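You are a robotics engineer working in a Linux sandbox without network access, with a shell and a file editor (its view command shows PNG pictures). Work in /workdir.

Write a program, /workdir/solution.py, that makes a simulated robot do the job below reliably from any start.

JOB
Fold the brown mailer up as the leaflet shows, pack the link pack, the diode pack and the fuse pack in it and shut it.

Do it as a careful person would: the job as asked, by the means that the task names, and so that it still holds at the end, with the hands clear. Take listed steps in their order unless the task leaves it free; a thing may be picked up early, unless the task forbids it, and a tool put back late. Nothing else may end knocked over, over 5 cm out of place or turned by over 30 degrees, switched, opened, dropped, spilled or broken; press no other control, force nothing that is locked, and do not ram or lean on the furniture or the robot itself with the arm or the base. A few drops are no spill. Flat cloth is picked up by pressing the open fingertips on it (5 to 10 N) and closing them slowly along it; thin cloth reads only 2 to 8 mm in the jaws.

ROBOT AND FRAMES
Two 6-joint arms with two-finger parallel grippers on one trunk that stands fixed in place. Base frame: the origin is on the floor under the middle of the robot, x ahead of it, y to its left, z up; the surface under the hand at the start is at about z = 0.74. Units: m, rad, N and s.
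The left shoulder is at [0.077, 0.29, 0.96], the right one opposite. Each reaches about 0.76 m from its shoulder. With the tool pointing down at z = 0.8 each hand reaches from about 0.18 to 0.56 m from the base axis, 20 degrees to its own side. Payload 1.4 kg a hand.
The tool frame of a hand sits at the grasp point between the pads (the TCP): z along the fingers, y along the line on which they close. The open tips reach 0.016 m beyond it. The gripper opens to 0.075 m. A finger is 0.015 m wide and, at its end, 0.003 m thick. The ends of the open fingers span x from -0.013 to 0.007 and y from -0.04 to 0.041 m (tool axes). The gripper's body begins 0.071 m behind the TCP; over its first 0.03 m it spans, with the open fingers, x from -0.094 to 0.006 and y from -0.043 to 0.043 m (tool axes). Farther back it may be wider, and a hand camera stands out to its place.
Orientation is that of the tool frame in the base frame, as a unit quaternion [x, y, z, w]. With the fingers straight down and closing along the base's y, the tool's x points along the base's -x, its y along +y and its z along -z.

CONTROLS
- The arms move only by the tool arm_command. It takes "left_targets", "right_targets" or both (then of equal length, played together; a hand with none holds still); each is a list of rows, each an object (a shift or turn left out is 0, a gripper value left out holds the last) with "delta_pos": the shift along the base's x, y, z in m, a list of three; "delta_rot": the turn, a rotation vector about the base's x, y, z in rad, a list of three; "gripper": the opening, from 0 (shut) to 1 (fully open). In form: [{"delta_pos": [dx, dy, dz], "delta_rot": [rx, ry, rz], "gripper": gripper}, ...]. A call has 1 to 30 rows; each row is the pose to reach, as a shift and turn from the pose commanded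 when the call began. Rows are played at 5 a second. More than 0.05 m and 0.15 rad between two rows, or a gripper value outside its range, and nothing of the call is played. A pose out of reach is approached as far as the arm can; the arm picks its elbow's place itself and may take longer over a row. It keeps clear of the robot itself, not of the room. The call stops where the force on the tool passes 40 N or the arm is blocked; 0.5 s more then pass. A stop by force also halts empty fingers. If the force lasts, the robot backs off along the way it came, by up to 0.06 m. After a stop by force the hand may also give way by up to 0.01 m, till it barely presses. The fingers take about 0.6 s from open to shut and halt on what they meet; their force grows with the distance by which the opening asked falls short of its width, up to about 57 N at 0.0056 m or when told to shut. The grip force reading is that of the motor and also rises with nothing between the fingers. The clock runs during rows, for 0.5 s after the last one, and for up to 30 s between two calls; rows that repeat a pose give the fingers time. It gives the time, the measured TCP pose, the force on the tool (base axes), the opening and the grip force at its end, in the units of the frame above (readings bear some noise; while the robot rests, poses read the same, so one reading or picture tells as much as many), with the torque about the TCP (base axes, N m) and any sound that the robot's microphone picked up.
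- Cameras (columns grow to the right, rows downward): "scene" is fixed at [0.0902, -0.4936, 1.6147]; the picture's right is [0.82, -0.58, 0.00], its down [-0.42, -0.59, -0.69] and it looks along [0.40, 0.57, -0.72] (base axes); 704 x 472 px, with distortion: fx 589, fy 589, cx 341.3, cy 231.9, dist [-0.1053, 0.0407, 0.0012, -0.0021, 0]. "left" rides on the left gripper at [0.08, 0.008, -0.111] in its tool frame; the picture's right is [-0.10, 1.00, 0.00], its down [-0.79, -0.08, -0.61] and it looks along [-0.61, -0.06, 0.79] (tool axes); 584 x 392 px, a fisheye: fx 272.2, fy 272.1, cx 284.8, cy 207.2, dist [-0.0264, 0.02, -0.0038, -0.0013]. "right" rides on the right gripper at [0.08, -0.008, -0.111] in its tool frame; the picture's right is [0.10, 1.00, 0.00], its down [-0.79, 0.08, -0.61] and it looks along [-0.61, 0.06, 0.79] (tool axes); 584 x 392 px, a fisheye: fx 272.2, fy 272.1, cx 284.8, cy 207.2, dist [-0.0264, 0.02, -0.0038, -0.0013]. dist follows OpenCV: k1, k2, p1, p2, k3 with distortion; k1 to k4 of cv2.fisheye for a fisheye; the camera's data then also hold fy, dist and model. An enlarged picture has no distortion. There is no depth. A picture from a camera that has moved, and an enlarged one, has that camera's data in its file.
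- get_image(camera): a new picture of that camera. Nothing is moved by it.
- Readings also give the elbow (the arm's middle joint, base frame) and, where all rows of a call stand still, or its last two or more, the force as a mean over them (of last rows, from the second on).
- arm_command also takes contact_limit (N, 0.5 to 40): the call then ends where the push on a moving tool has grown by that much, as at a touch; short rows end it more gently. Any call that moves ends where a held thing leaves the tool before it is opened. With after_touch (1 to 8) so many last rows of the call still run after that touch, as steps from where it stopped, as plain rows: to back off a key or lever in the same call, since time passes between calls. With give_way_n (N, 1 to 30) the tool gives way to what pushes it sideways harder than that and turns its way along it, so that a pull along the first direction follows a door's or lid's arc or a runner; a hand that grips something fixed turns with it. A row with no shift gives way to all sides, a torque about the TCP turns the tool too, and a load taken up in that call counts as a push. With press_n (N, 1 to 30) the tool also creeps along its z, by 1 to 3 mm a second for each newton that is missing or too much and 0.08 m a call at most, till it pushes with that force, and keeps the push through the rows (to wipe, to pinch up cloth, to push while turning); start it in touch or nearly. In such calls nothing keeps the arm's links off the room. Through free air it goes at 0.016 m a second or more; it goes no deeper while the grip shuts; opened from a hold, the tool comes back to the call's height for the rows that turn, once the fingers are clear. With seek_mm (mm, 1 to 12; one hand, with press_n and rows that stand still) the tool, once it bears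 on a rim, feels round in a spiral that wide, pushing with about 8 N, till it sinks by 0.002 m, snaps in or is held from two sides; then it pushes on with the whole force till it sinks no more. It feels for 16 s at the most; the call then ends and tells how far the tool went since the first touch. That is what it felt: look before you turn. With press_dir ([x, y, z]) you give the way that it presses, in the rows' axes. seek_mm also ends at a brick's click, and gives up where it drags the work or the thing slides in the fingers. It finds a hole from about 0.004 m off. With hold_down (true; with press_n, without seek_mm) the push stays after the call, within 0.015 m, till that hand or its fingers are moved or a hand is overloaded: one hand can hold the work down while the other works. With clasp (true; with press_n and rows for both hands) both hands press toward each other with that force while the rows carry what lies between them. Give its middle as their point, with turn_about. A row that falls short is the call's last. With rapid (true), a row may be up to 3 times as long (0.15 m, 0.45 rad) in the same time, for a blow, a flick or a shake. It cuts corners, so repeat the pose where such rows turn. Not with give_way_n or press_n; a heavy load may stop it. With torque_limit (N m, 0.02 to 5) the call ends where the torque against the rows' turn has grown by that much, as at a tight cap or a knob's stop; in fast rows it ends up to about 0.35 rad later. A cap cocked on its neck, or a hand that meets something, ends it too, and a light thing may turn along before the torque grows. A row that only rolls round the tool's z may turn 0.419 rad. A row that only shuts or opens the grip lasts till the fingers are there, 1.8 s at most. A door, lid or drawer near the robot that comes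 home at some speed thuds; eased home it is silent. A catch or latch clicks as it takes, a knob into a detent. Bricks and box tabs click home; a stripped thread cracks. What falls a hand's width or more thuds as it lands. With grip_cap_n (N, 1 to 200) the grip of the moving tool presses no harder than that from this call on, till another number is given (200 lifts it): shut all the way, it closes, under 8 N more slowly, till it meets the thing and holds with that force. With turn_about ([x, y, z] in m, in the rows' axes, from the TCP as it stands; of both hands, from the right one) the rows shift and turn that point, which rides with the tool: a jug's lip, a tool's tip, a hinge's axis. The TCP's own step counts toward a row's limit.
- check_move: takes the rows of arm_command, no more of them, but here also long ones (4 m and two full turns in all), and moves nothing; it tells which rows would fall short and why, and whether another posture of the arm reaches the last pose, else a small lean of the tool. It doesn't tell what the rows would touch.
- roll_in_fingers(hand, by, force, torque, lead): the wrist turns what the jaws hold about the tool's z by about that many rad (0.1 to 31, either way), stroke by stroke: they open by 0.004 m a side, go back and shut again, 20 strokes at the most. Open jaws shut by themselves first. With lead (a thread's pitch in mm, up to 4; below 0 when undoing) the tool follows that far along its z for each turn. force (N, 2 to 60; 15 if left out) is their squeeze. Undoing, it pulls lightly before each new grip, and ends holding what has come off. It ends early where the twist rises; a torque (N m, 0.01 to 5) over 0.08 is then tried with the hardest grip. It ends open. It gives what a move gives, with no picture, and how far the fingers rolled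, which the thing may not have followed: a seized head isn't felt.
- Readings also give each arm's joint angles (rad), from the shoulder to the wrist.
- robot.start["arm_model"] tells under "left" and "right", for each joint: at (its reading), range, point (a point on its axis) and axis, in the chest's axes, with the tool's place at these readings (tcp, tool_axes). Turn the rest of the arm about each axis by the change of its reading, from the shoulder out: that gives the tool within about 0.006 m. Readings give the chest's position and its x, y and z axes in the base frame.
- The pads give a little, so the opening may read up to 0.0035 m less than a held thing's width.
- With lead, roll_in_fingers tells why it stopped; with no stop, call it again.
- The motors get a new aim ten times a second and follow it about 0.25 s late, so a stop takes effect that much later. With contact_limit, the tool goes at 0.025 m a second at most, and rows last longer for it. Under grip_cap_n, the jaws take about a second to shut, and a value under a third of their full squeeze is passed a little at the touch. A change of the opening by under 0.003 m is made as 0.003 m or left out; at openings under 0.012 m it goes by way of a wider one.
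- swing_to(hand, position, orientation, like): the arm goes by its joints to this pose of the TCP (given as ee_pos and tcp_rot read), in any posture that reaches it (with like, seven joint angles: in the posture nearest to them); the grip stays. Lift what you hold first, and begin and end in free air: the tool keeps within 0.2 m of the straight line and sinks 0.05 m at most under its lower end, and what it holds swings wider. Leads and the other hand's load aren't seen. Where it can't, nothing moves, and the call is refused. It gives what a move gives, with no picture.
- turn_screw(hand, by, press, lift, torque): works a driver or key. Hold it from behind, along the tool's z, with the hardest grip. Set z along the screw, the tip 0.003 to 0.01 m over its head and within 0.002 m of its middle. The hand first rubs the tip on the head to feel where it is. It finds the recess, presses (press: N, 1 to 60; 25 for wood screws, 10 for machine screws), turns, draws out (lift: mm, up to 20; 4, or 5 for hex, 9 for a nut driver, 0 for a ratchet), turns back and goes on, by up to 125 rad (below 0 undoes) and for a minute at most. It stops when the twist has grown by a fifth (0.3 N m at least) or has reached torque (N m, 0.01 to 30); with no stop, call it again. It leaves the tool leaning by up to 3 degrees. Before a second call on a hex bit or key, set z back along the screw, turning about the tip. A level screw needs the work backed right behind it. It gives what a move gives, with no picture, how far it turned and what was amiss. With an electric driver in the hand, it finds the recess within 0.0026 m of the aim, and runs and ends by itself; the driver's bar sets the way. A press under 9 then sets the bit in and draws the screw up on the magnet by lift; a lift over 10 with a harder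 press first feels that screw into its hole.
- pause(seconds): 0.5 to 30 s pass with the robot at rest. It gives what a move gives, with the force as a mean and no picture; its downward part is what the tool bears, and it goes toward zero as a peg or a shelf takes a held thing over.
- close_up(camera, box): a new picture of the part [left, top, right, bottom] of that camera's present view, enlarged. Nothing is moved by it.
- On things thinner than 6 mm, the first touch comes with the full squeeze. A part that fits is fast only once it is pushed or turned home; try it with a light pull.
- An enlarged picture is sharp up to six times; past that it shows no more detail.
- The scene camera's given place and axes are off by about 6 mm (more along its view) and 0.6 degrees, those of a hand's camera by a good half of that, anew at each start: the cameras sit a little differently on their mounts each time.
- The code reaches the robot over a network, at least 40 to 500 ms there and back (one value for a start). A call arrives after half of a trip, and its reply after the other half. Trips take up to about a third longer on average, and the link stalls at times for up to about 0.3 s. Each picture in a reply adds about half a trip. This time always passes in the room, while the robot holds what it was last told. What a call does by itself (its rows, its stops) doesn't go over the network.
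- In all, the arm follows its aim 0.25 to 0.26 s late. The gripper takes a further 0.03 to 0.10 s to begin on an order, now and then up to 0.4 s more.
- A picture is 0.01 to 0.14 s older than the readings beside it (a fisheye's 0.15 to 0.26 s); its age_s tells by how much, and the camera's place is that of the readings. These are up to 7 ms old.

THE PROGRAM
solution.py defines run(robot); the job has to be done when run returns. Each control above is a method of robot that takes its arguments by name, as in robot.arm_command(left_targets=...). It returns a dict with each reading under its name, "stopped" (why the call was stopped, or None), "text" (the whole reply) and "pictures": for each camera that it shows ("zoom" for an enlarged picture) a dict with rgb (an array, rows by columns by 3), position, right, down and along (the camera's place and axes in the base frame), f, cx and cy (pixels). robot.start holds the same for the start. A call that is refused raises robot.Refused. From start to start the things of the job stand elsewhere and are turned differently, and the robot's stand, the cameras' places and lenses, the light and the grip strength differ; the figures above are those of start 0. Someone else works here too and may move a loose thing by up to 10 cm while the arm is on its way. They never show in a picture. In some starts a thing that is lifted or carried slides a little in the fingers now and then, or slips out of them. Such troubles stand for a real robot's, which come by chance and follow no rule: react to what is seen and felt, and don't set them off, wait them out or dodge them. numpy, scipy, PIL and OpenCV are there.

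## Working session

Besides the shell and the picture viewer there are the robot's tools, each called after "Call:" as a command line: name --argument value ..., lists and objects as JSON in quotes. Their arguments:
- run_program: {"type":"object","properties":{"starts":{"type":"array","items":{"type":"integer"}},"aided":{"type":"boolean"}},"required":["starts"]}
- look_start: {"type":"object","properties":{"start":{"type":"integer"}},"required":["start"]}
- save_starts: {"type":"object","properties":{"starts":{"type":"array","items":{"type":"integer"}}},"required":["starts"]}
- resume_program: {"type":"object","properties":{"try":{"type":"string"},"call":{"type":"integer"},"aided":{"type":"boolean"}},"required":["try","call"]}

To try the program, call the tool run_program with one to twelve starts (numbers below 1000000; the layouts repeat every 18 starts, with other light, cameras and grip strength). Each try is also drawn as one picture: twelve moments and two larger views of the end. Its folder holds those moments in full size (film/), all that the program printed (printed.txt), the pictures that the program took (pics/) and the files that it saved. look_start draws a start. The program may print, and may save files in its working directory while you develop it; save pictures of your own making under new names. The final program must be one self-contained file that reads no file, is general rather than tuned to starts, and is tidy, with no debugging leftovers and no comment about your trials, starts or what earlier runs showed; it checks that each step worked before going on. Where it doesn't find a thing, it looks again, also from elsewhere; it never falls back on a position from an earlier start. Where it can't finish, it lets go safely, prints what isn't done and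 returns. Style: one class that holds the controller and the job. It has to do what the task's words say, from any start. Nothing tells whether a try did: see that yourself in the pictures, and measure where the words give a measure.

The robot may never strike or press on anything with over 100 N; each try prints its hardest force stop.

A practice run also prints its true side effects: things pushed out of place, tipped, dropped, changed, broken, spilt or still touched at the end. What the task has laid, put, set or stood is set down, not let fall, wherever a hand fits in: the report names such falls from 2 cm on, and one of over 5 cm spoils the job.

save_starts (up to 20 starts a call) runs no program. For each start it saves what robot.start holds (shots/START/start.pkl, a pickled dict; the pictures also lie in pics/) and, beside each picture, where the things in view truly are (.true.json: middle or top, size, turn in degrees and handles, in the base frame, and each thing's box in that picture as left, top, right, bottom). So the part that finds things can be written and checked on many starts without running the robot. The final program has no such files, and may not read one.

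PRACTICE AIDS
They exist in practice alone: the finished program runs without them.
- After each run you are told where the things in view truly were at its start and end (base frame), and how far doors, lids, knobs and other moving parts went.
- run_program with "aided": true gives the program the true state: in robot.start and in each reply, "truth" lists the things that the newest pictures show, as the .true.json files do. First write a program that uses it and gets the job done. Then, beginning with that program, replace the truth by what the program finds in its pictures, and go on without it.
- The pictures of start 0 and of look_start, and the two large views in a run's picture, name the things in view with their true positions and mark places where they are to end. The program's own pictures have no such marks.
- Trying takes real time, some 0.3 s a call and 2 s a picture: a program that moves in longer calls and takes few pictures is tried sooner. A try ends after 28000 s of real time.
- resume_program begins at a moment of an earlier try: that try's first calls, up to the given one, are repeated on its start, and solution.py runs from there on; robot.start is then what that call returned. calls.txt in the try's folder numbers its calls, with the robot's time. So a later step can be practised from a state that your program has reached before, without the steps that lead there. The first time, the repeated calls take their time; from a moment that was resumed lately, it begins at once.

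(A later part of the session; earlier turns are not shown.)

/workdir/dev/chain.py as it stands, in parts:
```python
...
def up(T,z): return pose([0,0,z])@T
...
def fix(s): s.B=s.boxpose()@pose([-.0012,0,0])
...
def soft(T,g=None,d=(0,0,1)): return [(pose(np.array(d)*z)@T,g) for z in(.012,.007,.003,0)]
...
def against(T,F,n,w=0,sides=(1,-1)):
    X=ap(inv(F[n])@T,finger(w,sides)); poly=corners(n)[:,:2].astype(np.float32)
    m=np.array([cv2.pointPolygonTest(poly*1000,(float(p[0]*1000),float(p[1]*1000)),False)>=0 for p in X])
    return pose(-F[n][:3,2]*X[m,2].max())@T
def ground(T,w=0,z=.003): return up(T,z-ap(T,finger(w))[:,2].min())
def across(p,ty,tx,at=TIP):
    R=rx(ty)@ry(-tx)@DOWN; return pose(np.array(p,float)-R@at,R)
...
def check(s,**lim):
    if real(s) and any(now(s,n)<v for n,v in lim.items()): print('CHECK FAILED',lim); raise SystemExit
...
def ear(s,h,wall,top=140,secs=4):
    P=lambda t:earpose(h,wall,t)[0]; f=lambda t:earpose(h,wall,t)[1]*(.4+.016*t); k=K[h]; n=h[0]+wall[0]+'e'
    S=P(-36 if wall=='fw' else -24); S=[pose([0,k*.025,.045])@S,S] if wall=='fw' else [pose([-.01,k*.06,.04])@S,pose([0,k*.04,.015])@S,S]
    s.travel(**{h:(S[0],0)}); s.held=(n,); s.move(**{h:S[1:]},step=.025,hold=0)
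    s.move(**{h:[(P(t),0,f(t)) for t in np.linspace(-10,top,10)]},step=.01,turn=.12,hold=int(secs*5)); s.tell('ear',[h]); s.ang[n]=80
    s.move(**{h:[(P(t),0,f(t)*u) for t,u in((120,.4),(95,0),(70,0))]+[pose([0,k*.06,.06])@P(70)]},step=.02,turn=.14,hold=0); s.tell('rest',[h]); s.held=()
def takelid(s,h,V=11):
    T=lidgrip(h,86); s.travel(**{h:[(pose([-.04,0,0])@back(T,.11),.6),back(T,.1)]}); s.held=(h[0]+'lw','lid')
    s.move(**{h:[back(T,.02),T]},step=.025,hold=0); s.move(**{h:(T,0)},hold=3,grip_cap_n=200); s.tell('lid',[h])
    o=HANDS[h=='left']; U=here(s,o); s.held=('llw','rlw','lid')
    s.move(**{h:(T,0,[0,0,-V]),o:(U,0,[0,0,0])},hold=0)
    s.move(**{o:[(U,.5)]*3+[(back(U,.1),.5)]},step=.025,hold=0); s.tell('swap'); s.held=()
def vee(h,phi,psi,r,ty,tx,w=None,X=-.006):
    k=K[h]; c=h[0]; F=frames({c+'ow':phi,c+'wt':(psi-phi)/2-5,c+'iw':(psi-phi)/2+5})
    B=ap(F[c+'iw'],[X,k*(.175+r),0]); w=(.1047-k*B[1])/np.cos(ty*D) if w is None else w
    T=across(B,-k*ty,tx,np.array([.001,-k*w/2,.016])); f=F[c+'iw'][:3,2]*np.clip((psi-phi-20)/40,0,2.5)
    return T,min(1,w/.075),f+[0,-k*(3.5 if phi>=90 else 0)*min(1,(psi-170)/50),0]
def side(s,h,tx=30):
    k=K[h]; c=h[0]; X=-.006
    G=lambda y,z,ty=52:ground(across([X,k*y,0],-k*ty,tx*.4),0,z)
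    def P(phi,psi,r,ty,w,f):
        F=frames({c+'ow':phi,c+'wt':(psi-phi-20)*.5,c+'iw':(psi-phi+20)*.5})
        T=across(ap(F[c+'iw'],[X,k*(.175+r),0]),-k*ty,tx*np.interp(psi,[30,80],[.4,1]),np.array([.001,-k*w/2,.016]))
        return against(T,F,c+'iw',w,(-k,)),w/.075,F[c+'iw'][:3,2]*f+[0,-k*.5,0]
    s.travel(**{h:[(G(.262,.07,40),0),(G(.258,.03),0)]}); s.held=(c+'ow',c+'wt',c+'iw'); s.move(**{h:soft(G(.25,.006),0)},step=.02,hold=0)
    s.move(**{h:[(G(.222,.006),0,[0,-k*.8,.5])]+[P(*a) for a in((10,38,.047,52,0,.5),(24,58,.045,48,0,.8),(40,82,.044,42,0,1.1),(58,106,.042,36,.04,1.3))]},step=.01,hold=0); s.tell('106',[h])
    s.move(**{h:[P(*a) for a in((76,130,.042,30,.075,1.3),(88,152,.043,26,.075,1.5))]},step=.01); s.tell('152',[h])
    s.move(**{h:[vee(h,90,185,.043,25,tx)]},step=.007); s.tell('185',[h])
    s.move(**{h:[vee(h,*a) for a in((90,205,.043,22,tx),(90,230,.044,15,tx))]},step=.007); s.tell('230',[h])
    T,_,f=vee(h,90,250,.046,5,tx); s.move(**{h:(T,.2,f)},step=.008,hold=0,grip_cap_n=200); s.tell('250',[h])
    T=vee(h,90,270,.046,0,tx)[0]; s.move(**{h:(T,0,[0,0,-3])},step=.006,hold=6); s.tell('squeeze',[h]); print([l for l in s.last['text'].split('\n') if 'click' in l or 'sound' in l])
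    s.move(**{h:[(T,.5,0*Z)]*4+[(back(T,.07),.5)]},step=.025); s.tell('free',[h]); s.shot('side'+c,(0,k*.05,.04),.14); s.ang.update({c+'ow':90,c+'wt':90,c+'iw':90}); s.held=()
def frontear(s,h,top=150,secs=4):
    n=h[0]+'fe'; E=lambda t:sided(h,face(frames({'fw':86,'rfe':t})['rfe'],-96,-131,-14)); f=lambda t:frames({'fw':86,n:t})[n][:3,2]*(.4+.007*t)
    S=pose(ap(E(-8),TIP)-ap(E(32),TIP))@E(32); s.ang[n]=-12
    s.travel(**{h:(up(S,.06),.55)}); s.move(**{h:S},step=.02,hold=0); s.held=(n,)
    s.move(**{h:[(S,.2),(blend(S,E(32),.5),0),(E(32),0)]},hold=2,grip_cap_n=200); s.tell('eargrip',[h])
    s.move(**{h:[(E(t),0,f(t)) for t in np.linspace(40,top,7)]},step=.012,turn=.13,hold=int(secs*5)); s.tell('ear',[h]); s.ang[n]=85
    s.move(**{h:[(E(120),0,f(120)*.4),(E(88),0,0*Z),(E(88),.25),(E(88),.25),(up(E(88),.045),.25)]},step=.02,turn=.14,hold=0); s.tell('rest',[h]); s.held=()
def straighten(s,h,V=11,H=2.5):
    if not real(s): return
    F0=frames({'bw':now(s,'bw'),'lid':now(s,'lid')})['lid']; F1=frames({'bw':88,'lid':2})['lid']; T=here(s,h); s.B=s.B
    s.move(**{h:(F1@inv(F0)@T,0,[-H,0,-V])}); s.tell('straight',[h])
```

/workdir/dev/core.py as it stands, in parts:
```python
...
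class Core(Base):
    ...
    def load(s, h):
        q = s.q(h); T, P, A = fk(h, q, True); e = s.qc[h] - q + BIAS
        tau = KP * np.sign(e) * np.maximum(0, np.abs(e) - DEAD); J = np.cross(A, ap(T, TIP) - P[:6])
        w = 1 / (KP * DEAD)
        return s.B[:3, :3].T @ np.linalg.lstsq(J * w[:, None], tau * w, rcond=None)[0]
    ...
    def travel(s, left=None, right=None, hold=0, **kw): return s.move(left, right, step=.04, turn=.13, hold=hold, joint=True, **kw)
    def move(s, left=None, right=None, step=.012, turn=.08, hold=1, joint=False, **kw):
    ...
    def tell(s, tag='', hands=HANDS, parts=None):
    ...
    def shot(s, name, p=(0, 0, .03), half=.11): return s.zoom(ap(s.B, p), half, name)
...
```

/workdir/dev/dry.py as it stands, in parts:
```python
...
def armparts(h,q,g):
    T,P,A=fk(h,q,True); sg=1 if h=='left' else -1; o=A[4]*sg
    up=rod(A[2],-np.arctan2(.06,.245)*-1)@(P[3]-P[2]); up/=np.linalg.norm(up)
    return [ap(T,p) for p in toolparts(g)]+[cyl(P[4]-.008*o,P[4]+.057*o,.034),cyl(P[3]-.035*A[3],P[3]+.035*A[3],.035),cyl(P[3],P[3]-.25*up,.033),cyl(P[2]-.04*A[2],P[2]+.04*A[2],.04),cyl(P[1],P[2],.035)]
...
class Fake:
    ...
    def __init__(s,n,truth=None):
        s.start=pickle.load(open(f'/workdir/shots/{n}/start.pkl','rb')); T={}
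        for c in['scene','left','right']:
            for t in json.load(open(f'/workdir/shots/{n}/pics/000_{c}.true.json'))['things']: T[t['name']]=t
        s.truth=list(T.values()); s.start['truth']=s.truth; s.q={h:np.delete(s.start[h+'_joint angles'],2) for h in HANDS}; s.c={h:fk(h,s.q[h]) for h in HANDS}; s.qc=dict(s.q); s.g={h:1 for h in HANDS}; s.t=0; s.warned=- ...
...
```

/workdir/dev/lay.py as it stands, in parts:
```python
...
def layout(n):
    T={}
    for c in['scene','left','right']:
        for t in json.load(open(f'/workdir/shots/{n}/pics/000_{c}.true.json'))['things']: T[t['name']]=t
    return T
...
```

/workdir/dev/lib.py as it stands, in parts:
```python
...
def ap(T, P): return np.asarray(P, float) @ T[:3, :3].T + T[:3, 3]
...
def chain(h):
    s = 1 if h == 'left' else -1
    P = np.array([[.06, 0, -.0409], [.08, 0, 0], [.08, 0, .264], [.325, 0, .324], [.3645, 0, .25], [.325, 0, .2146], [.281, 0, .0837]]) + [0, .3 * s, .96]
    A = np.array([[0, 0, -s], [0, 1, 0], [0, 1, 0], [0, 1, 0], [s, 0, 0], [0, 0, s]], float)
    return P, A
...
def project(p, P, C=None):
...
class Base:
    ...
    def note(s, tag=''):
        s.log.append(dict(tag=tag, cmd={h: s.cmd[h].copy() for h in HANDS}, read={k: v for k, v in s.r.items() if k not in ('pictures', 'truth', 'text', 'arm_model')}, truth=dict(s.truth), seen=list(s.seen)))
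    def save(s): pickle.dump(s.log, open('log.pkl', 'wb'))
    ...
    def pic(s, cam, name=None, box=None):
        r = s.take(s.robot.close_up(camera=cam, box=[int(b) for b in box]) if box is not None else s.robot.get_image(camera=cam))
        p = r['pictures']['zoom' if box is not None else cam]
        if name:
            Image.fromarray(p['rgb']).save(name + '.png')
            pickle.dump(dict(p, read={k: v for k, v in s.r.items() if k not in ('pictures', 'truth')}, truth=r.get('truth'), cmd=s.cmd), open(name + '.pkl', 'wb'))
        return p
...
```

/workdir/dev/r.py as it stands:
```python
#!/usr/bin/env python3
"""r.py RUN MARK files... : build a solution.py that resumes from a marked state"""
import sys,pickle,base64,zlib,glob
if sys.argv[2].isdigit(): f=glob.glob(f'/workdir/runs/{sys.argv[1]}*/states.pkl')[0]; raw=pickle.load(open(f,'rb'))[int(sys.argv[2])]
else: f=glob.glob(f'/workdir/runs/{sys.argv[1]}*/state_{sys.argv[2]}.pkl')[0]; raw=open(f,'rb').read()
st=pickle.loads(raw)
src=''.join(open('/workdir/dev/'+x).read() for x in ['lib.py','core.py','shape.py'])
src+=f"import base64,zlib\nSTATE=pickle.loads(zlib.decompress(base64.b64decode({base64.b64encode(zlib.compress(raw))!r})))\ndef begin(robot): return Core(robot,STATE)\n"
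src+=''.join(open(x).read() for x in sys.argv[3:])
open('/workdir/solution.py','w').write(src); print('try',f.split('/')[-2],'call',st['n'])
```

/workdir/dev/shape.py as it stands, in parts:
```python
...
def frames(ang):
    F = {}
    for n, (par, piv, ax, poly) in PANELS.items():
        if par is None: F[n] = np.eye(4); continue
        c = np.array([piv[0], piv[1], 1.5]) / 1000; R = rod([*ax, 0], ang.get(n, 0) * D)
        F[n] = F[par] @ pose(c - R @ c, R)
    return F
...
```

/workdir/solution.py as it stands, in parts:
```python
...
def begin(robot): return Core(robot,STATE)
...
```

Call:
resume_program --try "042_start0" --call 72 --aided true

```text
start 0: the program ran to its end; ended at 209 s after 5 calls; force stops 0; side effects: mailer is still touched; mailer lid is still touched; mailer left dust is still touched; mailer right side is still touched; mailer right inner is still touched; picture: runs/043_start0/film.png
truly, at the start (base frame, m): brown mailer middle [0.42, 0.045, 0.741], turned -96.0 degrees; link pack middle [0.505, -0.244, 0.748], turned 4.0 degrees; brown mailer inside top [0.424, 0.045, 0.743], turned -96.0 degrees; diode pack middle [0.607, -0.185, 0.748], turned 57.0 degrees; fuse pack middle [0.552, 0.317, 0.748], turned -154.0 degrees; brown mailer left front ear middle [0.346, 0.178, 0.741], turned to -0.0 degrees (shut 90.0, open 0.0); brown mailer front wall middle [0.332, 0.054, 0.741], turned to 0.0 degrees (shut 90.0, open 0.0); brown mailer left outer wall middle [0.434, 0.181, 0.741], turned to -0.0 degrees (shut 90.0, open 0.0); brown mailer left wall top middle [0.438, 0.216, 0.741], turned to 0.0 degrees (shut 90.0, open 0.0); brown mailer left inner wall middle [0.441, 0.251, 0.741], turned to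 0.0 degrees (shut 90.0, open 0.0); brown mailer right front ear middle [0.321, -0.07, 0.741], turned to -0.0 degrees (shut 90.0, open 0.0); two-stud strip middle [0.36, -0.405, 0.745], turned -5.0 degrees; brown mailer left back ear middle [0.52, 0.161, 0.741], turned to 0.0 degrees (shut 90.0, open 0.0); brown mailer back wall middle [0.509, 0.036, 0.741], turned to -0.0 degrees (shut 90.0, open 0.0); brown mailer right outer wall middle [0.407, -0.09, 0.741], turned to -0.0 degrees (shut 90.0, open 0.0); three-stud strip middle [0.4, -0.35, 0.745], turned 1.0 degrees
truly, at the end (base frame, m): brown mailer middle [0.372, 0.041, 0.741], turned -91.0 degrees; link pack middle [0.505, -0.244, 0.748], turned 4.0 degrees; brown mailer inside top [0.376, 0.041, 0.743], turned -91.0 degrees; diode pack middle [0.607, -0.18, 0.748], turned 57.0 degrees; fuse pack middle [0.552, 0.317, 0.748], turned -154.0 degrees; brown mailer right outer wall middle [0.37, -0.062, 0.774], turned to 90.4 degrees (shut 90.0, open 0.0); brown mailer left lid wing middle [0.443, 0.156, 0.861], turned to -1.4 degrees (shut 90.0, open 0.0); brown mailer right inner wall middle [0.37, -0.056, 0.778], turned to 119.4 degrees (shut 90.0, open 0.0); brown mailer right front ear middle [0.337, -0.058, 0.774], turned to 90.0 degrees (shut 90.0, open 0.0); brown mailer right wall top middle [0.37, -0.058, 0.808], turned to 60.2 degrees (shut 90.0, open 0.0); brown mailer left back ear middle [0.434, 0.165, 0.772], turned to 0.5 degrees (shut 90.0, open 0.0); brown mailer lid middle [0.441, 0.04, 0.861], turned to 4.4 degrees (shut 90.0, open 0.0); brown mailer front wall middle [0.313, 0.042, 0.774], turned to 86.3 degrees (shut 90.0, open 0.0); brown mailer back wall middle [0.433, 0.04, 0.774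], turned to 81.8 degrees (shut 90.0, open 0.0); brown mailer right lid wing middle [0.437, -0.076, 0.861], turned to 5.9 degrees (shut 90.0, open 0.0); brown mailer tuck flap middle [0.447, 0.04, 0.944], turned to 0.0 degrees (shut 90.0, open 0.0)
truly, parts that move: brown mailer left front ear turns from 90 (shut) to 0 (open) degrees: -0 at the start, -13.4 to -0 on the way, -13.4 at the end; brown mailer front wall turns from 90 (shut) to 0 (open) degrees: 0 at the start, 0 to 87.5 on the way, 86.3 at the end; brown mailer left outer wall turns from 90 (shut) to 0 (open) degrees: -0 at the start, -0 to 0.6 on the way, 0.4 at the end; brown mailer left wall top turns from 90 (shut) to 0 (open) degrees: 0 at the start, 0 to 0.7 on the way, 0.7 at the end; brown mailer left inner wall turns from 90 (shut) to 0 (open) degrees: 0 at the start, 0 to 0 on the way, 0 at the end; brown mailer right front ear turns from 90 (shut) to 0 (open) degrees: -0 at the start, -13.4 to 146.9 on the way, 90 at the end; brown mailer left back ear turns from 90 (shut) to 0 (open) degrees: 0 at the start, 0 to 0.6 on the way, 0.5 at the end; brown mailer back wall turns from 90 (shut) to 0 (open) degrees: -0 at the start, -0 to 85.5 on the way, 81.8 at the end
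#73 250 r tip=[-4.8 -91.1 27.8] e=[1.2 1.8 -0.6] F=[-1. -0.2 2.3] w=25.9,6.1 box=[-1 1],-1,t0 fw=86 rfe=90 bw=82 row=90 lid=7 rwt=26 riw=130 rbe=90 rlw=6
['right_contact_force: [-2.6, -5.6, 1.7]']
#74 sq8 r tip=[-5. -93.7 27. ] e=[1. 6.2 1.8] F=[-0.5 -0.6 1.2] w=19.8,4.0 box=[-1 1],-1,t0 fw=86 rfe=90 bw=82 row=90 lid=7 rwt=40 riw=126 rbe=90 rlw=6
['right_contact_force: [-2.5, -3.8, 2.1]']
#75 p14 r tip=[-15.1 -95.6 5.3] e=[-9.1 4.3 -15.9] F=[-1.3 -1.7 -4.4] w=16.6,4.8 box=[-1 1],-1,t0 fw=86 rfe=90 bw=82 row=90 lid=7 rwt=49 riw=123 rbe=90 rlw=6
['right_contact_force: [2.6, 2.6, 8.6]']
#76 sq14 r tip=[-17.4 -104.2 15.7] e=[-11.4 -4.3 -9.5] F=[-0.7 -0.8 4.1] w=9.3,9.0 box=[-9 -3],0,t3 fw=86 rfe=90 bw=82 row=90 llw=-1 lid=8 rwt=58 riw=121 rbe=90 rlw=6
['right_contact_force: [0.5, -0.5, -7.1]']
STOPPED SHORT ["row 6 (row 6: the arm would meet the robot's body; short by 0.
#77 STOP l tip=[56.5 81.4 101.2] e=[0. 0. 0.] F=[0. 0. 0.] w=2.2,57.3 r tip=[-23.8 -106.7 2.4] e=[0. 0. 0.] F=[0. 0. 0.] w=9.3,10.2 box=[-8 -4],0,t0 fw=86 rfe=90 bw=82 row=90 llw=-1 lid=4 rwt=60 riw=119 rbe=90 rlw=6
```

```bash
cd /workdir && cat > dev/e29.py <<'E'
def main(robot):
    s=begin(robot); h='right'; tx=44; X=.026; s.held=('row','rwt','riw','rfe','rbe')
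    def say(t): s.tell(t,[h]); print([l for l in s.last['text'].split('\n') if 'click' in l or 'sound' in l or 'right_contact' in l])
    def W(T,F): f=-F*Z; return np.r_[f,np.cross(T[:3,:3]@[.005,0,-.087],f)]
    s.move(**{h:vee(h,90,232,.045,14,tx,X=X)},step=.008); say('232')
    T,_,f=vee(h,90,255,.046,4,tx,X=X); s.move(**{h:(T,.22,f)},step=.008,hold=0,grip_cap_n=10); say('255')
    T=across([X,-.1,.016],0,tx); s.move(**{h:(T,.17,W(T,5))},step=.004,hold=2); say('w13'); s.pic('right','r13')
    T=across([X,-.1,.011],0,tx); s.move(**{h:(T,.17,W(T,12))},hold=3); say('p12')
    T=across([X,-.1,.009],0,tx); s.move(**{h:(T,0,W(T,20))},hold=3); say('p20'); s.shot('p20',(0,-.06,.04),.1); s.pic('right','r20')
    s.move(**{h:[(T,.25,0*Z)]*3},hold=2); say('open')
E
python3 dev/r.py 042 72 dev/chain.py dev/e29.py && python3 dev/dry.py 0
```

```text
try 042_start0 call 72
[]
[]
[]
[]
[]
[]
dry ok, t= 11
```

Call:
resume_program --try "042_start0" --call 72 --aided true

```text
start 0: the program ran to its end; ended at 212 s after 10 calls; force stops 0; side effects: mailer lid is still touched; mailer left dust is still touched; mailer right side is still touched; mailer right roll is still touched; picture: runs/044_start0/film.png
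truly, at the start (base frame, m): brown mailer middle [0.42, 0.045, 0.741], turned -96.0 degrees; link pack middle [0.505, -0.244, 0.748], turned 4.0 degrees; brown mailer inside top [0.424, 0.045, 0.743], turned -96.0 degrees; diode pack middle [0.607, -0.185, 0.748], turned 57.0 degrees; fuse pack middle [0.552, 0.317, 0.748], turned -154.0 degrees; brown mailer left front ear middle [0.346, 0.178, 0.741], turned to -0.0 degrees (shut 90.0, open 0.0); brown mailer front wall middle [0.332, 0.054, 0.741], turned to 0.0 degrees (shut 90.0, open 0.0); brown mailer left outer wall middle [0.434, 0.181, 0.741], turned to -0.0 degrees (shut 90.0, open 0.0); brown mailer left wall top middle [0.438, 0.216, 0.741], turned to 0.0 degrees (shut 90.0, open 0.0); brown mailer left inner wall middle [0.441, 0.251, 0.741], turned to 0.0 degrees (shut 90.0, open 0.0); brown mailer right front ear middle [0.321, -0.07, 0.741], turned to -0.0 degrees (shut 90.0, open 0.0); two-stud strip middle [0.36, -0.405, 0.745], turned -5.0 degrees; brown mailer left back ear middle [0.52, 0.161, 0.741], turned to 0.0 degrees (shut 90.0, open 0.0); brown mailer back wall middle [0.509, 0.036, 0.741], turned to -0.0 degrees (shut 90.0, open 0.0); brown mailer right outer wall middle [0.407, -0.09, 0.741], turned to -0.0 degrees (shut 90.0, open 0.0); three-stud strip middle [0.4, -0.35, 0.745], turned 1.0 degrees
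truly, at the end (base frame, m): brown mailer middle [0.38, 0.046, 0.741], turned -91.0 degrees; link pack middle [0.505, -0.244, 0.748], turned 4.0 degrees; brown mailer inside top [0.384, 0.046, 0.743], turned -91.0 degrees; diode pack middle [0.607, -0.18, 0.748], turned 57.0 degrees; fuse pack middle [0.552, 0.317, 0.748], turned -154.0 degrees; brown mailer right inner wall middle [0.378, -0.051, 0.774], turned to 88.6 degrees (shut 90.0, open 0.0); brown mailer right outer wall middle [0.377, -0.058, 0.774], turned to 90.0 degrees (shut 90.0, open 0.0); brown mailer left lid wing middle [0.446, 0.16, 0.861], turned to -0.2 degrees (shut 90.0, open 0.0); brown mailer right back ear middle [0.411, -0.055, 0.774], turned to 89.6 degrees (shut 90.0, open 0.0); brown mailer right wall top middle [0.378, -0.054, 0.806], turned to 91.7 degrees (shut 90.0, open 0.0); brown mailer right front ear middle [0.345, -0.054, 0.774], turned to 89.6 degrees (shut 90.0, open 0.0); brown mailer left back ear middle [0.441, 0.169, 0.773], turned to 0.5 degrees (shut 90.0, open 0.0); brown mailer lid middle [0.444, 0.044, 0.861], turned to 1.2 degrees (shut 90.0, open 0.0); brown mailer back wall middle [0.439, 0.044, 0.774], turned to 86.1 degrees (shut 90.0, open 0.0); brown mailer right lid wing middle [0.438, -0.072, 0.862], turned to 5.9 degrees (shut 90.0, open 0.0); brown mailer front wall middle [0.322, 0.047, 0.774], turned to 87.9 degrees (shut 90.0, open 0.0)
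truly, parts that move: brown mailer left front ear turns from 90 (shut) to 0 (open) degrees: -0 at the start, -0 to -0 on the way, -0 at the end; brown mailer front wall turns from 90 (shut) to 0 (open) degrees: 0 at the start, 0 to 87.9 on the way, 87.9 at the end; brown mailer left outer wall turns from 90 (shut) to 0 (open) degrees: -0 at the start, -0 to -0 on the way, -0 at the end; brown mailer left wall top turns from 90 (shut) to 0 (open) degrees: 0 at the start, 0 to 0 on the way, 0 at the end; brown mailer left inner wall turns from 90 (shut) to 0 (open) degrees: 0 at the start, 0 to 0 on the way, 0 at the end; brown mailer right front ear turns from 90 (shut) to 0 (open) degrees: -0 at the start, -0 to 90.2 on the way, 89.6 at the end; brown mailer left back ear turns from 90 (shut) to 0 (open) degrees: 0 at the start, 0 to 0.5 on the way, 0.5 at the end; brown mailer back wall turns from 90 (shut) to 0 (open) degrees: -0 at the start, -0 to 86.1 on the way, 86.1 at the end
#73 232 r tip=[4.8 -87.4 17.7] e=[-21.2 -1. -12.5] F=[1.7 0.4 1.5] w=35.8,3.2 box=[-1 1],-1,t0 fw=86 rfe=90 bw=82 row=90 lid=7 rwt=20 riw=131 rbe=90 rlw=6
['right_contact_force: [-3.0, -3.1, 9.4]']
#74 255 r tip=[12.5 -94.9 17.8] e=[-13.5 -0.9 -5.4] F=[0.7 0.2 0.6] w=18.2,4.5 box=[0 1],-1,t0 fw=86 rfe=90 bw=82 row=90 lid=7 rwt=44 riw=125 rbe=90 rlw=6
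['right_contact_force: [-6.3, -6.0, 5.4]']
STOPPED stopped in row 4 (right hand): the held thing left the tool; the comma
#76 w13 r tip=[13.3 -101.2 14.9] e=[-12.7 -1.2 -1.1] F=[0.9 -0.1 -1.3] w=11.5,2.6 box=[0 1],-1,t0 fw=86 rfe=90 bw=82 row=90 lid=6 rwt=67 riw=113 rbe=90 rlw=6
['right_contact_force: [-9.6, -6.3, 16.3]']
#78 p12 r tip=[11.9 -99.8 12.2] e=[-14.1 0.2 1.2] F=[2.8 0.7 -5.5] w=11.5,2.6 box=[0 1],-1,t0 fw=86 rfe=90 bw=82 row=90 lid=6 rwt=76 riw=103 rbe=90 rlw=6
['right_contact_force: [-8.7, -4.2, 26.9]']
#79 p20 r tip=[11.2 -101. 7.7] e=[-14.8 -1. -1.3] F=[3.1 0.2 -8.4] w=9.9,10.3 box=[0 1],-1,t0 fw=86 rfe=90 bw=83 row=90 lid=5 rwt=81 riw=99 rbe=90 rlw=6
['right_contact_force: [-8.3, -4.5, 33.4]', 'heard: click, click']
#82 open r tip=[15.3 -96. 13.5] e=[-10.7 4. 4.5] F=[4.6 1.6 -4.5] w=19.2,1.8 box=[0 1],0,t0 fw=88 rfe=90 bw=86 row=90 lid=1 rwt=92 riw=89 rbe=90 rlw=6
['right_contact_force: [-10.1, -3.5, 16.4]']
```

```bash
cd /workdir && python3 - <<'E'
s=open('dev/chain.py').read()
a=s.index("def side(s,h"); b=s.index("def frontear")
s=s[:a]+'''def heard(s): return ' '.join(l for l in s.last['text'].split('\\n') if l.startswith('heard'))
def side(s,h):
    k=K[h]; c=h[0]; tx=lambda psi:np.interp(psi,[30,80,180],[12,30,44]); X=lambda psi:np.interp(psi,[30,150],[.004,.021])
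    G=lambda y,z,ty=52:ground(across([X(0),k*y,0],-k*ty,tx(0)),0,z)
    def P(phi,psi,r,ty,w,f):
        F=frames({c+'ow':phi,c+'wt':(psi-phi-20)*.2,c+'iw':(psi-phi)*.8+4})
        T=across(ap(F[c+'iw'],[X(psi),k*(.175+r),0]),-k*ty,tx(psi),np.array([.001,-k*w/2,.016]))
        return against(T,F,c+'iw',w,(-k,)),w/.075,F[c+'iw'][:3,2]*f+[0,-k*.5,0]
    V=lambda psi,r,ty:vee(h,90,psi,r,ty,44,X=.021)
    def W(z,g,F): T=across([.021,k*.1,z],0,44); return T,g,np.r_[-F*Z,np.cross(T[:3,:3]@[.005,0,-.087],-F*Z)]
    s.travel(**{h:[(G(.262,.07,40),0),(G(.258,.03),0)]}); s.held=(c+'ow',c+'wt',c+'iw'); s.move(**{h:soft(G(.25,.006),0)},step=.02,hold=0)
    s.move(**{h:[(G(.222,.006),0,[0,-k*.8,.5])]+[P(*a) for a in((10,38,.047,52,0,.5),(24,58,.045,48,0,.8),(40,82,.044,42,0,1.1),(58,106,.042,36,.04,1.2))]},step=.01,hold=0); s.tell('106',[h])
    s.move(**{h:[P(*a) for a in((76,130,.042,30,.075,1.2),(88,152,.043,26,.075,1.3))]},step=.01,hold=0); s.tell('152',[h]); s.held+=(c+'fe',c+'be')
    s.move(**{h:[V(185,.043,25),V(205,.043,22),V(230,.044,15)]},step=.008,hold=0,grip_cap_n=10); s.tell('230',[h])
    T,_,f=V(255,.046,4); s.move(**{h:[(T,.22,f),W(.016,.17,5),W(.012,.17,12)]},step=.006,hold=2); s.tell('p12',[h]); ok=heard(s)
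    for F in(17,22):
        if 'click' in ok: break
        s.move(**{h:W(.009,0,F)},hold=4); ok=heard(s); s.tell('p%d'%F,[h]); print(ok,s.r[h+'_contact_force'])
    T=W(.012,0,0)[0]; s.move(**{h:[(T,.35,np.zeros(6)),(up(T,.02),.35),(up(T,.085),.35)]},step=.025); s.tell('free',[h]); s.shot('side'+c,(0,k*.05,.04),.14); s.ang.update({c+'ow':90,c+'wt':90,c+'iw':90}); s.held=()
'''+s[b:]
s=s.replace("F=frames({c+'ow':phi,c+'wt':(psi-phi)/2-5,c+'iw':(psi-phi)/2+5})","wt=np.interp(psi,[180,232,255,270],[12,14,44,60]); F=frames({c+'ow':phi,c+'wt':wt,c+'iw':psi-phi-wt})")
open('dev/chain.py','w').write(s)
open('dev/e28.py','w').write('''def main(robot):
    s=begin(robot); s.ang.update(fw=88,lfe=-14,rfe=-14,bw=86); fix(s); straighten(s,'left'); fix(s)
    ear(s,'right','bw',134,3); frontear(s,'right'); fix(s); check(s,fw=70,rfe=60,rbe=60)
    takelid(s,'right'); fix(s); straighten(s,'right'); fix(s)
    ear(s,'left','bw',134,3); frontear(s,'left'); s.shot('ears2',(0,0,.05),.2); fix(s); check(s,fw=70,lfe=60,lbe=60)
    side(s,'left'); check(s,low=80,lwt=60); fix(s)
    takelid(s,'left'); fix(s); straighten(s,'left'); fix(s); side(s,'right')
''')
E
python3 dev/r.py 040 53 dev/chain.py dev/e28.py && python3 dev/dry.py 0
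```

```text
try 040_start0 call 53
 [0, 0, 0]
 [0, 0, 0]
 [0, 0, 0]
 [0, 0, 0]
dry ok, t= 140
```

Call:
resume_program --try "040_start0" --call 53 --aided true

```text
start 0: the program ran to its end; ended at 239 s after 31 calls; force stops 0; side effects: mailer lid is still touched; mailer right dust is still touched; picture: runs/045_start0/film.png
truly, at the start (base frame, m): brown mailer middle [0.42, 0.045, 0.741], turned -96.0 degrees; link pack middle [0.505, -0.244, 0.748], turned 4.0 degrees; brown mailer inside top [0.424, 0.045, 0.743], turned -96.0 degrees; diode pack middle [0.607, -0.185, 0.748], turned 57.0 degrees; fuse pack middle [0.552, 0.317, 0.748], turned -154.0 degrees; brown mailer left front ear middle [0.346, 0.178, 0.741], turned to -0.0 degrees (shut 90.0, open 0.0); brown mailer front wall middle [0.332, 0.054, 0.741], turned to 0.0 degrees (shut 90.0, open 0.0); brown mailer left outer wall middle [0.434, 0.181, 0.741], turned to -0.0 degrees (shut 90.0, open 0.0); brown mailer left wall top middle [0.438, 0.216, 0.741], turned to 0.0 degrees (shut 90.0, open 0.0); brown mailer left inner wall middle [0.441, 0.251, 0.741], turned to 0.0 degrees (shut 90.0, open 0.0); brown mailer right front ear middle [0.321, -0.07, 0.741], turned to -0.0 degrees (shut 90.0, open 0.0); two-stud strip middle [0.36, -0.405, 0.745], turned -5.0 degrees; brown mailer left back ear middle [0.52, 0.161, 0.741], turned to 0.0 degrees (shut 90.0, open 0.0); brown mailer back wall middle [0.509, 0.036, 0.741], turned to -0.0 degrees (shut 90.0, open 0.0); brown mailer right outer wall middle [0.407, -0.09, 0.741], turned to -0.0 degrees (shut 90.0, open 0.0); three-stud strip middle [0.4, -0.35, 0.745], turned 1.0 degrees
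truly, at the end (base frame, m): brown mailer middle [0.355, 0.045, 0.742], turned -91.0 degrees; link pack middle [0.505, -0.244, 0.748], turned 4.0 degrees; brown mailer inside top [0.359, 0.045, 0.743], turned -91.0 degrees; diode pack middle [0.607, -0.18, 0.748], turned 57.0 degrees; fuse pack middle [0.552, 0.317, 0.748], turned -154.0 degrees; brown mailer right lid wing middle [0.421, -0.073, 0.861], turned to 2.5 degrees (shut 90.0, open 0.0); brown mailer left inner wall middle [0.36, 0.25, 0.753], turned to 20.8 degrees (shut 90.0, open 0.0); brown mailer right back ear middle [0.39, -0.058, 0.776], turned to 84.6 degrees (shut 90.0, open 0.0); brown mailer lid middle [0.425, 0.043, 0.86], turned to 7.2 degrees (shut 90.0, open 0.0); brown mailer left wall top middle [0.359, 0.217, 0.742], turned to 0.6 degrees (shut 90.0, open 0.0); brown mailer back wall middle [0.417, 0.044, 0.774], turned to 80.1 degrees (shut 90.0, open 0.0); brown mailer tuck flap middle [0.429, 0.043, 0.944], turned to 0.0 degrees (shut 90.0, open 0.0); brown mailer right front ear middle [0.319, -0.056, 0.774], turned to 85.3 degrees (shut 90.0, open 0.0); brown mailer left outer wall middle [0.358, 0.181, 0.742], turned to 0.1 degrees (shut 90.0, open 0.0); brown mailer right outer wall middle [0.352, -0.091, 0.742], turned to 0.1 degrees (shut 90.0, open 0.0); brown mailer right wall top middle [0.351, -0.127, 0.742], turned to -0.9 degrees (shut 90.0, open 0.0)
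truly, parts that move: brown mailer left front ear turns from 90 (shut) to 0 (open) degrees: -0 at the start, -13.4 to 148.1 on the way, 86 at the end; brown mailer front wall turns from 90 (shut) to 0 (open) degrees: 0 at the start, 0 to 87.9 on the way, 85.8 at the end; brown mailer left outer wall turns from 90 (shut) to 0 (open) degrees: -0 at the start, -0 to 0.6 on the way, 0.1 at the end; brown mailer left wall top turns from 90 (shut) to 0 (open) degrees: 0 at the start, 0 to 0.7 on the way, 0.6 at the end; brown mailer left inner wall turns from 90 (shut) to 0 (open) degrees: 0 at the start, 0 to 20.9 on the way, 20.8 at the end; brown mailer right front ear turns from 90 (shut) to 0 (open) degrees: -0 at the start, -13.4 to 147 on the way, 85.3 at the end; brown mailer left back ear turns from 90 (shut) to 0 (open) degrees: 0 at the start, 0 to 141.5 on the way, 80.5 at the end; brown mailer back wall turns from 90 (shut) to 0 (open) degrees: -0 at the start, -0 to 85.6 on the way, 80.1 at the end
#54 straight l tip=[52.6 85.1 103.1] e=[-2. 1. -4.6] F=[-1.5 0.8 -8.7] w=2.2,57.3 box=[-6 1],0,t0 lfe=-13 lwt=1 lbe=1 bw=86 lid=4 riw=20 rlw=6
#58 ear r tip=[30.3 -72.7 19.2] e=[2.6 3.3 2.2] F=[0.7 0.5 0.6] w=0.0,43.8 box=[-1 0],-1,t0 fw=87 rfe=-13 lbe=1 bw=85 llw=1 lid=4 rwt=-1 riw=20 rbe=149 rlw=6
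#59 rest r tip=[31.4 -181. 83.6] e=[7.3 -1. 6.4] F=[-1.6 -0.9 0.4] w=0.0,43.3 box=[-1 0],-1,t0 rfe=-13 lbe=1 bw=85 llw=1 lid=4 rwt=-1 riw=20 rbe=85 rlw=6
#62 eargrip r tip=[-51.2 -127.2 38.5] e=[-8.3 -0.9 -3.5] F=[0.5 -0.8 3. ] w=2.2,56.9 box=[-7 -1],1,t0 fw=87 rfe=32 lbe=1 bw=81 lid=8 rwt=-1 riw=20 rbe=85 rlw=6
#64 ear r tip=[-51.3 -74.1 38.7] e=[-7.5 -1. -3.3] F=[-0.3 0.3 -0.1] w=1.9,57.0 box=[-8 0],1,t0 fw=88 rfe=147 bw=81 lid=8 rwt=-1 rbe=85 rlw=6
#65 rest r tip=[-25.2 -99.3 90.5] e=[3.2 1.7 2.4] F=[-0.6 -0.5 1.5] w=18.9,0.1 box=[-8 0],1,t0 fw=87 rfe=85 bw=81 lid=8 rwt=-1 rbe=85 rlw=6
#68 lid r tip=[66.2 -82.9 104.5] e=[2.3 0.1 -2.2] F=[0. 0. 0.] w=2.2,57.2 box=[-1 -1],0,t0 lwt=1 rfe=85 bw=80 llw=-1 lid=7 rbe=85 rlw=4
#70 swap l tip=[78.9 170.7 158.5] e=[4.5 3.5 -2.1] F=[-1.3 0.4 1.2] w=37.4,0.0 r tip=[67. -83.1 101. ] e=[3.1 -0.1 -5.7] F=[0.2 0.2 -9.3] w=2.2,57.1 box=[-1 -1],0,t0 rfe=85 bw=79 llw=-1 lid=8 rwt=-1 riw=20 rbe=85 rlw=4
#71 straight r tip=[47.7 -83.5 103.3] e=[-5.3 -1.6 -4.5] F=[-1.5 -0.8 -7.7] w=2.2,56.5 box=[-10 0],0,t0 rfe=85 bw=86 llw=-1 lid=3 rwt=-1 riw=20 rbe=85 rlw=3
#75 ear l tip=[28.7 74.6 17.6] e=[1. -1.3 0.5] F=[1.5 -1.4 -0.6] w=0.0,41.0 box=[-2 -1],1,t0 lfe=-13 fw=87 lwt=1 liw=21 lbe=142 bw=85 llw=-1 lid=3 rbe=85 rlw=4
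#76 rest l tip=[30. 181.6 79.2] e=[5.8 1.6 2. ] F=[-2.1 0.8 0.7] w=0.0,40.6 box=[-2 -1],1,t0 lfe=-13 lwt=1 liw=21 rfe=85 lbe=80 bw=85 llw=-1 lid=3 rbe=85 rlw=4
#79 eargrip l tip=[-52.4 127.4 36.3] e=[-9.6 1.1 -5.8] F=[0.1 0.2 1.3] w=2.6,14.0 box=[-10 1],0,t0 lfe=32 fw=88 lwt=1 liw=21 lbe=80 bw=80 lid=8 rbe=85 rlw=3
#81 ear l tip=[-53.2 71.8 39.1] e=[-9.4 -1.4 -2.9] F=[-0.1 0.1 0.1] w=2.6,14.6 box=[-10 1],0,t1 lfe=148 fw=86 lwt=1 rfe=85 lbe=80 bw=81 lid=8 rbe=85 rlw=3
#82 rest l tip=[-23.6 100. 90.9] e=[4.7 -1.1 2.9] F=[-1.1 0.5 2.4] w=18.6,0.1 box=[-10 1],0,t0 lfe=86 fw=86 lwt=1 lbe=80 bw=80 llw=-1 lid=7 rbe=85 rlw=2
STOPPED stopped in row 11 (left hand): the arm was blocked; the commanded pose
#84 STOP l tip=[1.8 251.8 37.6] e=[0. 0. 0.] F=[0. 0. 0.] w=0.0,44.1 r tip=[65.7 -82.1 104.9] e=[0. 0. 0.] F=[0. 0. 0.] w=2.2,57.2 box=[1 0],0,t0 lwt=1 liw=21 rfe=85 bw=80 lid=7 rwt=-1 rbe=85 rlw=2
```

```bash
cd /workdir && cat dev/lay.py; cat > /tmp/w.py <<'E'
exec(open('/workdir/dev/plan.py').read())
S=pickle.load(open('/workdir/runs/045_start0/states.pkl','rb')); st=pickle.loads(S[84])
q=np.delete(st['r']['left_joint angles'],2)+st['off']['left']; print(q, st['r']['left_contact_force'])
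for i,p in enumerate(armparts('left',q,0)): print(i,p[p[:,1].argmax()])
E
python3 /tmp/w.py; grep -n "=== 84" -A12 runs/045_start0/text.txt | cut -c1-200
```

```text
import json
exec(open('/workdir/dev/lib.py').read()); exec(open('/workdir/dev/shape.py').read())
def layout(n):
    T={}
    for c in['scene','left','right']:
        for t in json.load(open(f'/workdir/shots/{n}/pics/000_{c}.true.json'))['things']: T[t['name']]=t
    return T
if __name__=='__main__':
    tiles=[]
    for n in range(18):
        T=layout(n); m=T['brown mailer']; k=300
        im=np.full((230,330,3),255,np.uint8); px=lambda P:np.round(np.c_[165-P[:,1]*k,245-P[:,0]*k]).astype(np.int32)
        for B,col in[(pose([m['centre'][0],m['centre'][1],0],rz(m['yaw']+90)),(150,100,40)),(pose([m['centre'][0],m['centre'][1],0]),(190,190,255))][::-1]:
            for p in PANELS: cv2.polylines(im,[px(ap(B,corners(p)))],True,col,1)
        for nm,col in[('link pack',(150,0,200)),('diode pack',(0,160,0)),('fuse pack',(255,120,0))]:
            if nm in T:
                t=T[nm]; s=np.array(t['size'])/2; c=np.array([(s[0],s[1],0),(-s[0],s[1],0),(-s[0],-s[1],0),(s[0],-s[1],0)])
                cv2.fillPoly(im,[px(ap(pose(t['centre'],rz(t['yaw'])),c))],col)
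        for y in(.3,-.3): cv2.circle(im,tuple(px(np.array([[.06,y]]))[0].tolist()),int(.52*k),(200,200,200),1)
        cv2.line(im,(0,int(245-.165*k)),(330,int(245-.165*k)),(0,0,0),1); cv2.putText(im,str(n),(4,14),0,.5,(0,0,0)); im[:,-1]=0; im[-1]=0
        tiles.append(im)
    Image.fromarray(np.vstack([np.hstack(tiles[i:i+5]+[tiles[0]*0]*(5-len(tiles[i:i+5]))) for i in range(0,18,5)])).save('/workdir/pics/lay.png')
[-0.4192  0.7039  1.9417  0.7169  0.7091 -0.4622] [0.9, -1.3, -1.1]
0 [0.3856 0.3251 0.7952]
1 [0.404  0.3538 0.8058]
2 [0.4356 0.376  0.8152]
3 [0.4419 0.3876 0.8253]
4 [0.3854 0.3205 0.8005]
5 [0.4036 0.3421 0.8195]
6 [0.435  0.3591 0.835 ]
7 [0.4413 0.3707 0.8451]
8 [0.4386 0.4144 0.8257]
9 [0.4314 0.4109 0.8593]
10 [0.3798 0.4837 0.9051]
11 [0.3583 0.4078 0.8686]
12 [0.2651 0.4128 0.8544]
13 [0.4487 0.5091 0.8899]
14 [0.4066 0.4928 0.9777]
15 [0.3821 0.4787 0.978 ]
16 [0.2544 0.4304 1.1651]
17 [0.2334 0.411  1.1505]
635:=== 84 stopped in row 11 (left hand): the arm was blocked; the commanded pose is now the measured one
636-t: 239.3
637-left_ee_pos: [0.3586, 0.3076, 0.7865]
638-left_tcp_rot: [-0.045, 0.909, -0.41, 0.065]
639-left_contact_force: [0.9, -1.3, -1.1]
640-left_wrist_torque: [0.01, -0.03, -0.03]
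641-left_grip_width: 0.0
642-left_finger_force: 44.1
643-left_joint angles: [-0.408, 0.716, 0.0, 1.937, 0.716, 0.737, -0.408]
644-left_elbow: [0.237, 0.377, 1.1592]
645-right_ee_pos: [0.4202, -0.0468, 0.859]
646-right_tcp_rot: [-0.601, 0.635, 0.351, 0.336]
647-right_contact_force: [-0.9, -1.5, 2.6]
```

View /workdir/runs/045_start0/film/11_239s.png

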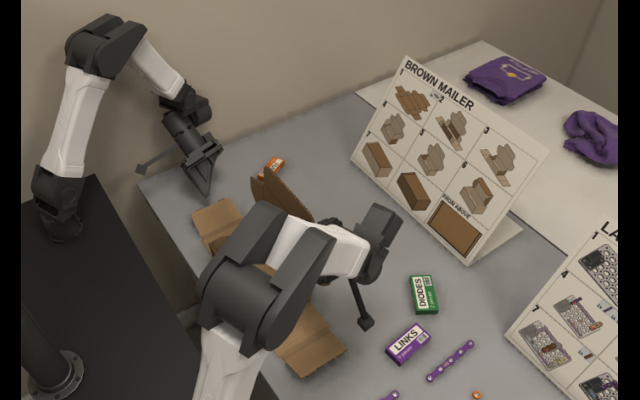

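View /workdir/pics/lay.png

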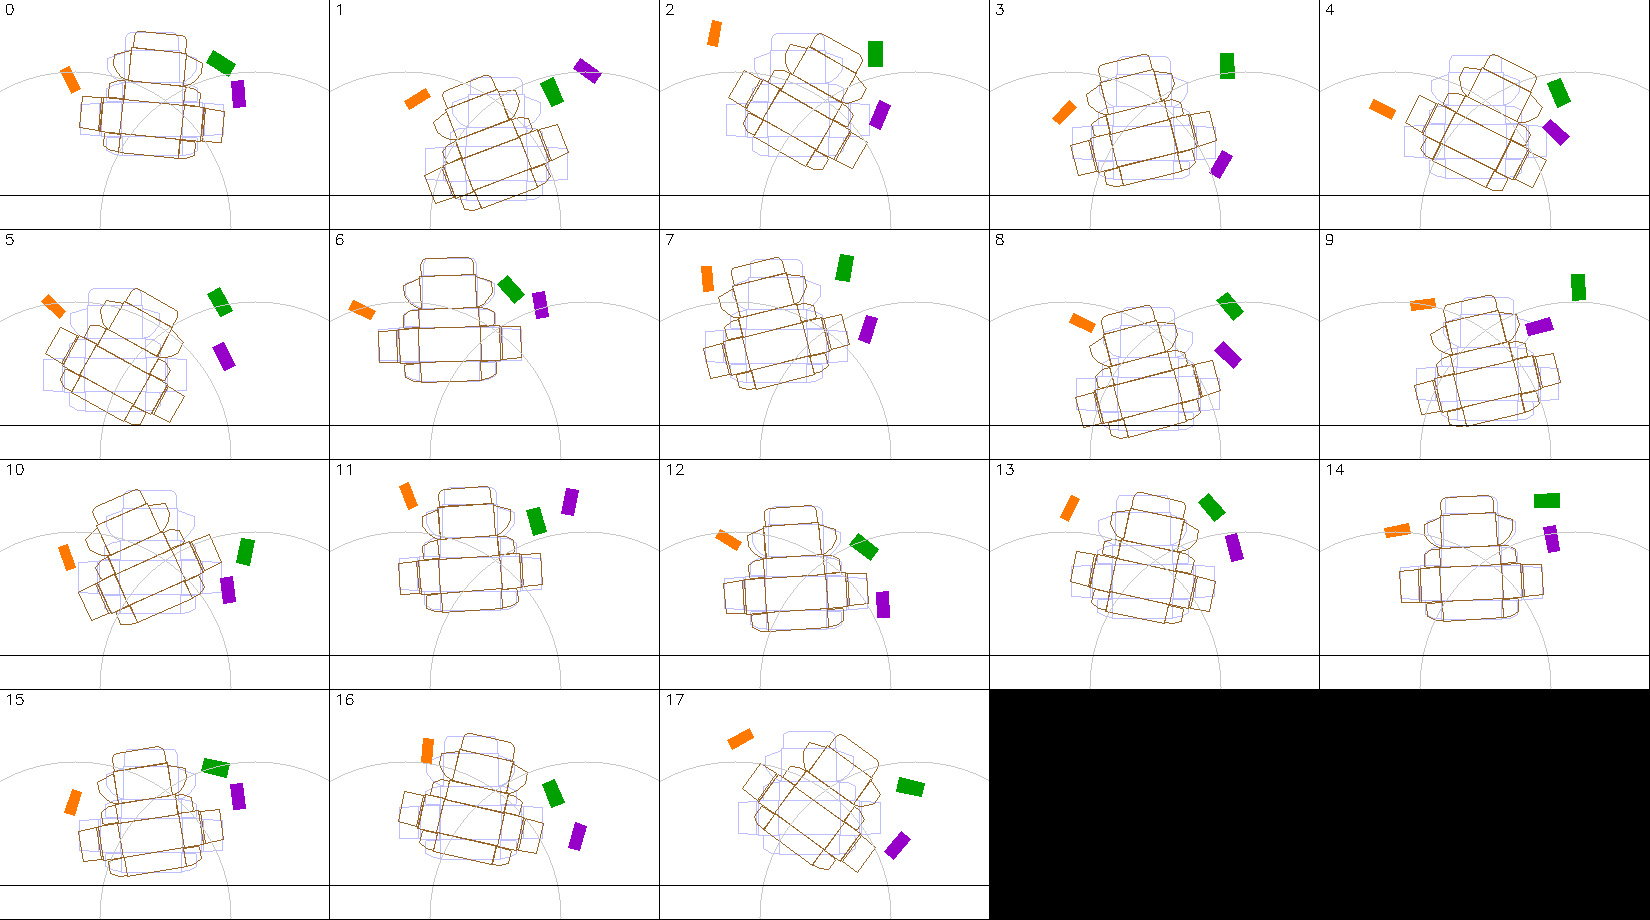

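```bash
cd /workdir && cat dev/rect.py; cat > /tmp/top.py <<'E'
exec(open('/workdir/dev/lay.py').read().split("if __name__")[0])
tiles=[]
for n in (0,1,5,6,8,9,11,17):
    st=pickle.load(open(f'/workdir/shots/{n}/start.pkl','rb')); p=st['pictures']['scene']
    xs=np.arange(.85,.05,-.002); ys=np.arange(.7,-.1,-.002); Y,X=np.meshgrid(ys,xs); uv=project(p,np.dstack([X,Y,X*0+.74])).astype(np.float32)
    im=cv2.remap(p['rgb'],uv[...,0],uv[...,1],1)
    for y in(.3,.4,.5,.6): c=int((.7-y)/.002); im[::6,c]=(255,0,0)
    for x in(.2,.4,.6,.8): c=int((.85-x)/.002); im[c,::6]=(255,0,0)
    cv2.putText(im,f"{n} y={layout(n)['brown mailer']['centre'][1]:.2f}",(4,14),0,.5,(255,255,0)); tiles.append(im)
Image.fromarray(np.vstack([np.hstack(tiles[:4]),np.hstack(tiles[4:])])).save('/workdir/pics/top.png')
E
python3 /tmp/top.py
```

```text
import sys,json; sys.path.insert(0,'/workdir/dev')
from lib import *
def load(f):
    if f.endswith('.pkl'): return pickle.load(open(f,'rb'))
    p=json.load(open(f[:-4]+'.json')); p['rgb']=np.array(Image.open(f).convert('RGB')); return p
def rectify(p,B,x0,x1,y0,y1,res,z=.003,C=None):
    X,Y=np.meshgrid(np.arange(x1,x0,-res),np.arange(y1,y0,-res),indexing='ij')
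    uv=project(p,ap(B,np.stack([X,Y,0*X+z],-1)),C).astype(np.float32)
    return cv2.remap(p['rgb'],uv[...,0],uv[...,1],cv2.INTER_CUBIC)
def grid(im,x0,x1,y0,y1,res,step=.02):
    im=im.copy()
    for x in np.arange(np.ceil(x0/step),x1/step)*step:
        r=int(round((x1-x)/res)); cv2.line(im,(0,r),(12,r),(255,255,0),1); cv2.putText(im,f'{x*1000:.0f}',(14,r+4),0,.35,(255,255,0))
        for y in np.arange(np.ceil(y0/step),y1/step)*step: cv2.circle(im,(int(round((y1-y)/res)),r),1,(0,0,255),-1)
    for y in np.arange(np.ceil(y0/step),y1/step)*step:
        c=int(round((y1-y)/res)); cv2.putText(im,f'{y*1000:.0f}',(c-10,12),0,.35,(255,255,0))
    return im
if __name__=='__main__':
    p=load('runs/002_start0/pics/010_zoom.png'); B=pose([.42,.045,.74],rz(-6))
    a=(-.14,.31,-.26,.26,.0004)
    Image.fromarray(grid(rectify(p,B,*a),*a)).save('pics/m.png')
    p=load('runs/003_start10/pics/000_scene.png'); 
    a=(.1,1.1,-.6,.7,.0015)
    i1=grid(rectify(p,np.eye(4),*a,z=.74),*a,step=.1)
    p=load('shots/10/pics/000_left.png'); 
    i2=grid(rectify(p,np.eye(4),*a,z=.74),*a,step=.1)
    Image.fromarray(np.hstack([i1,i2])).save('pics/m2.png')
```

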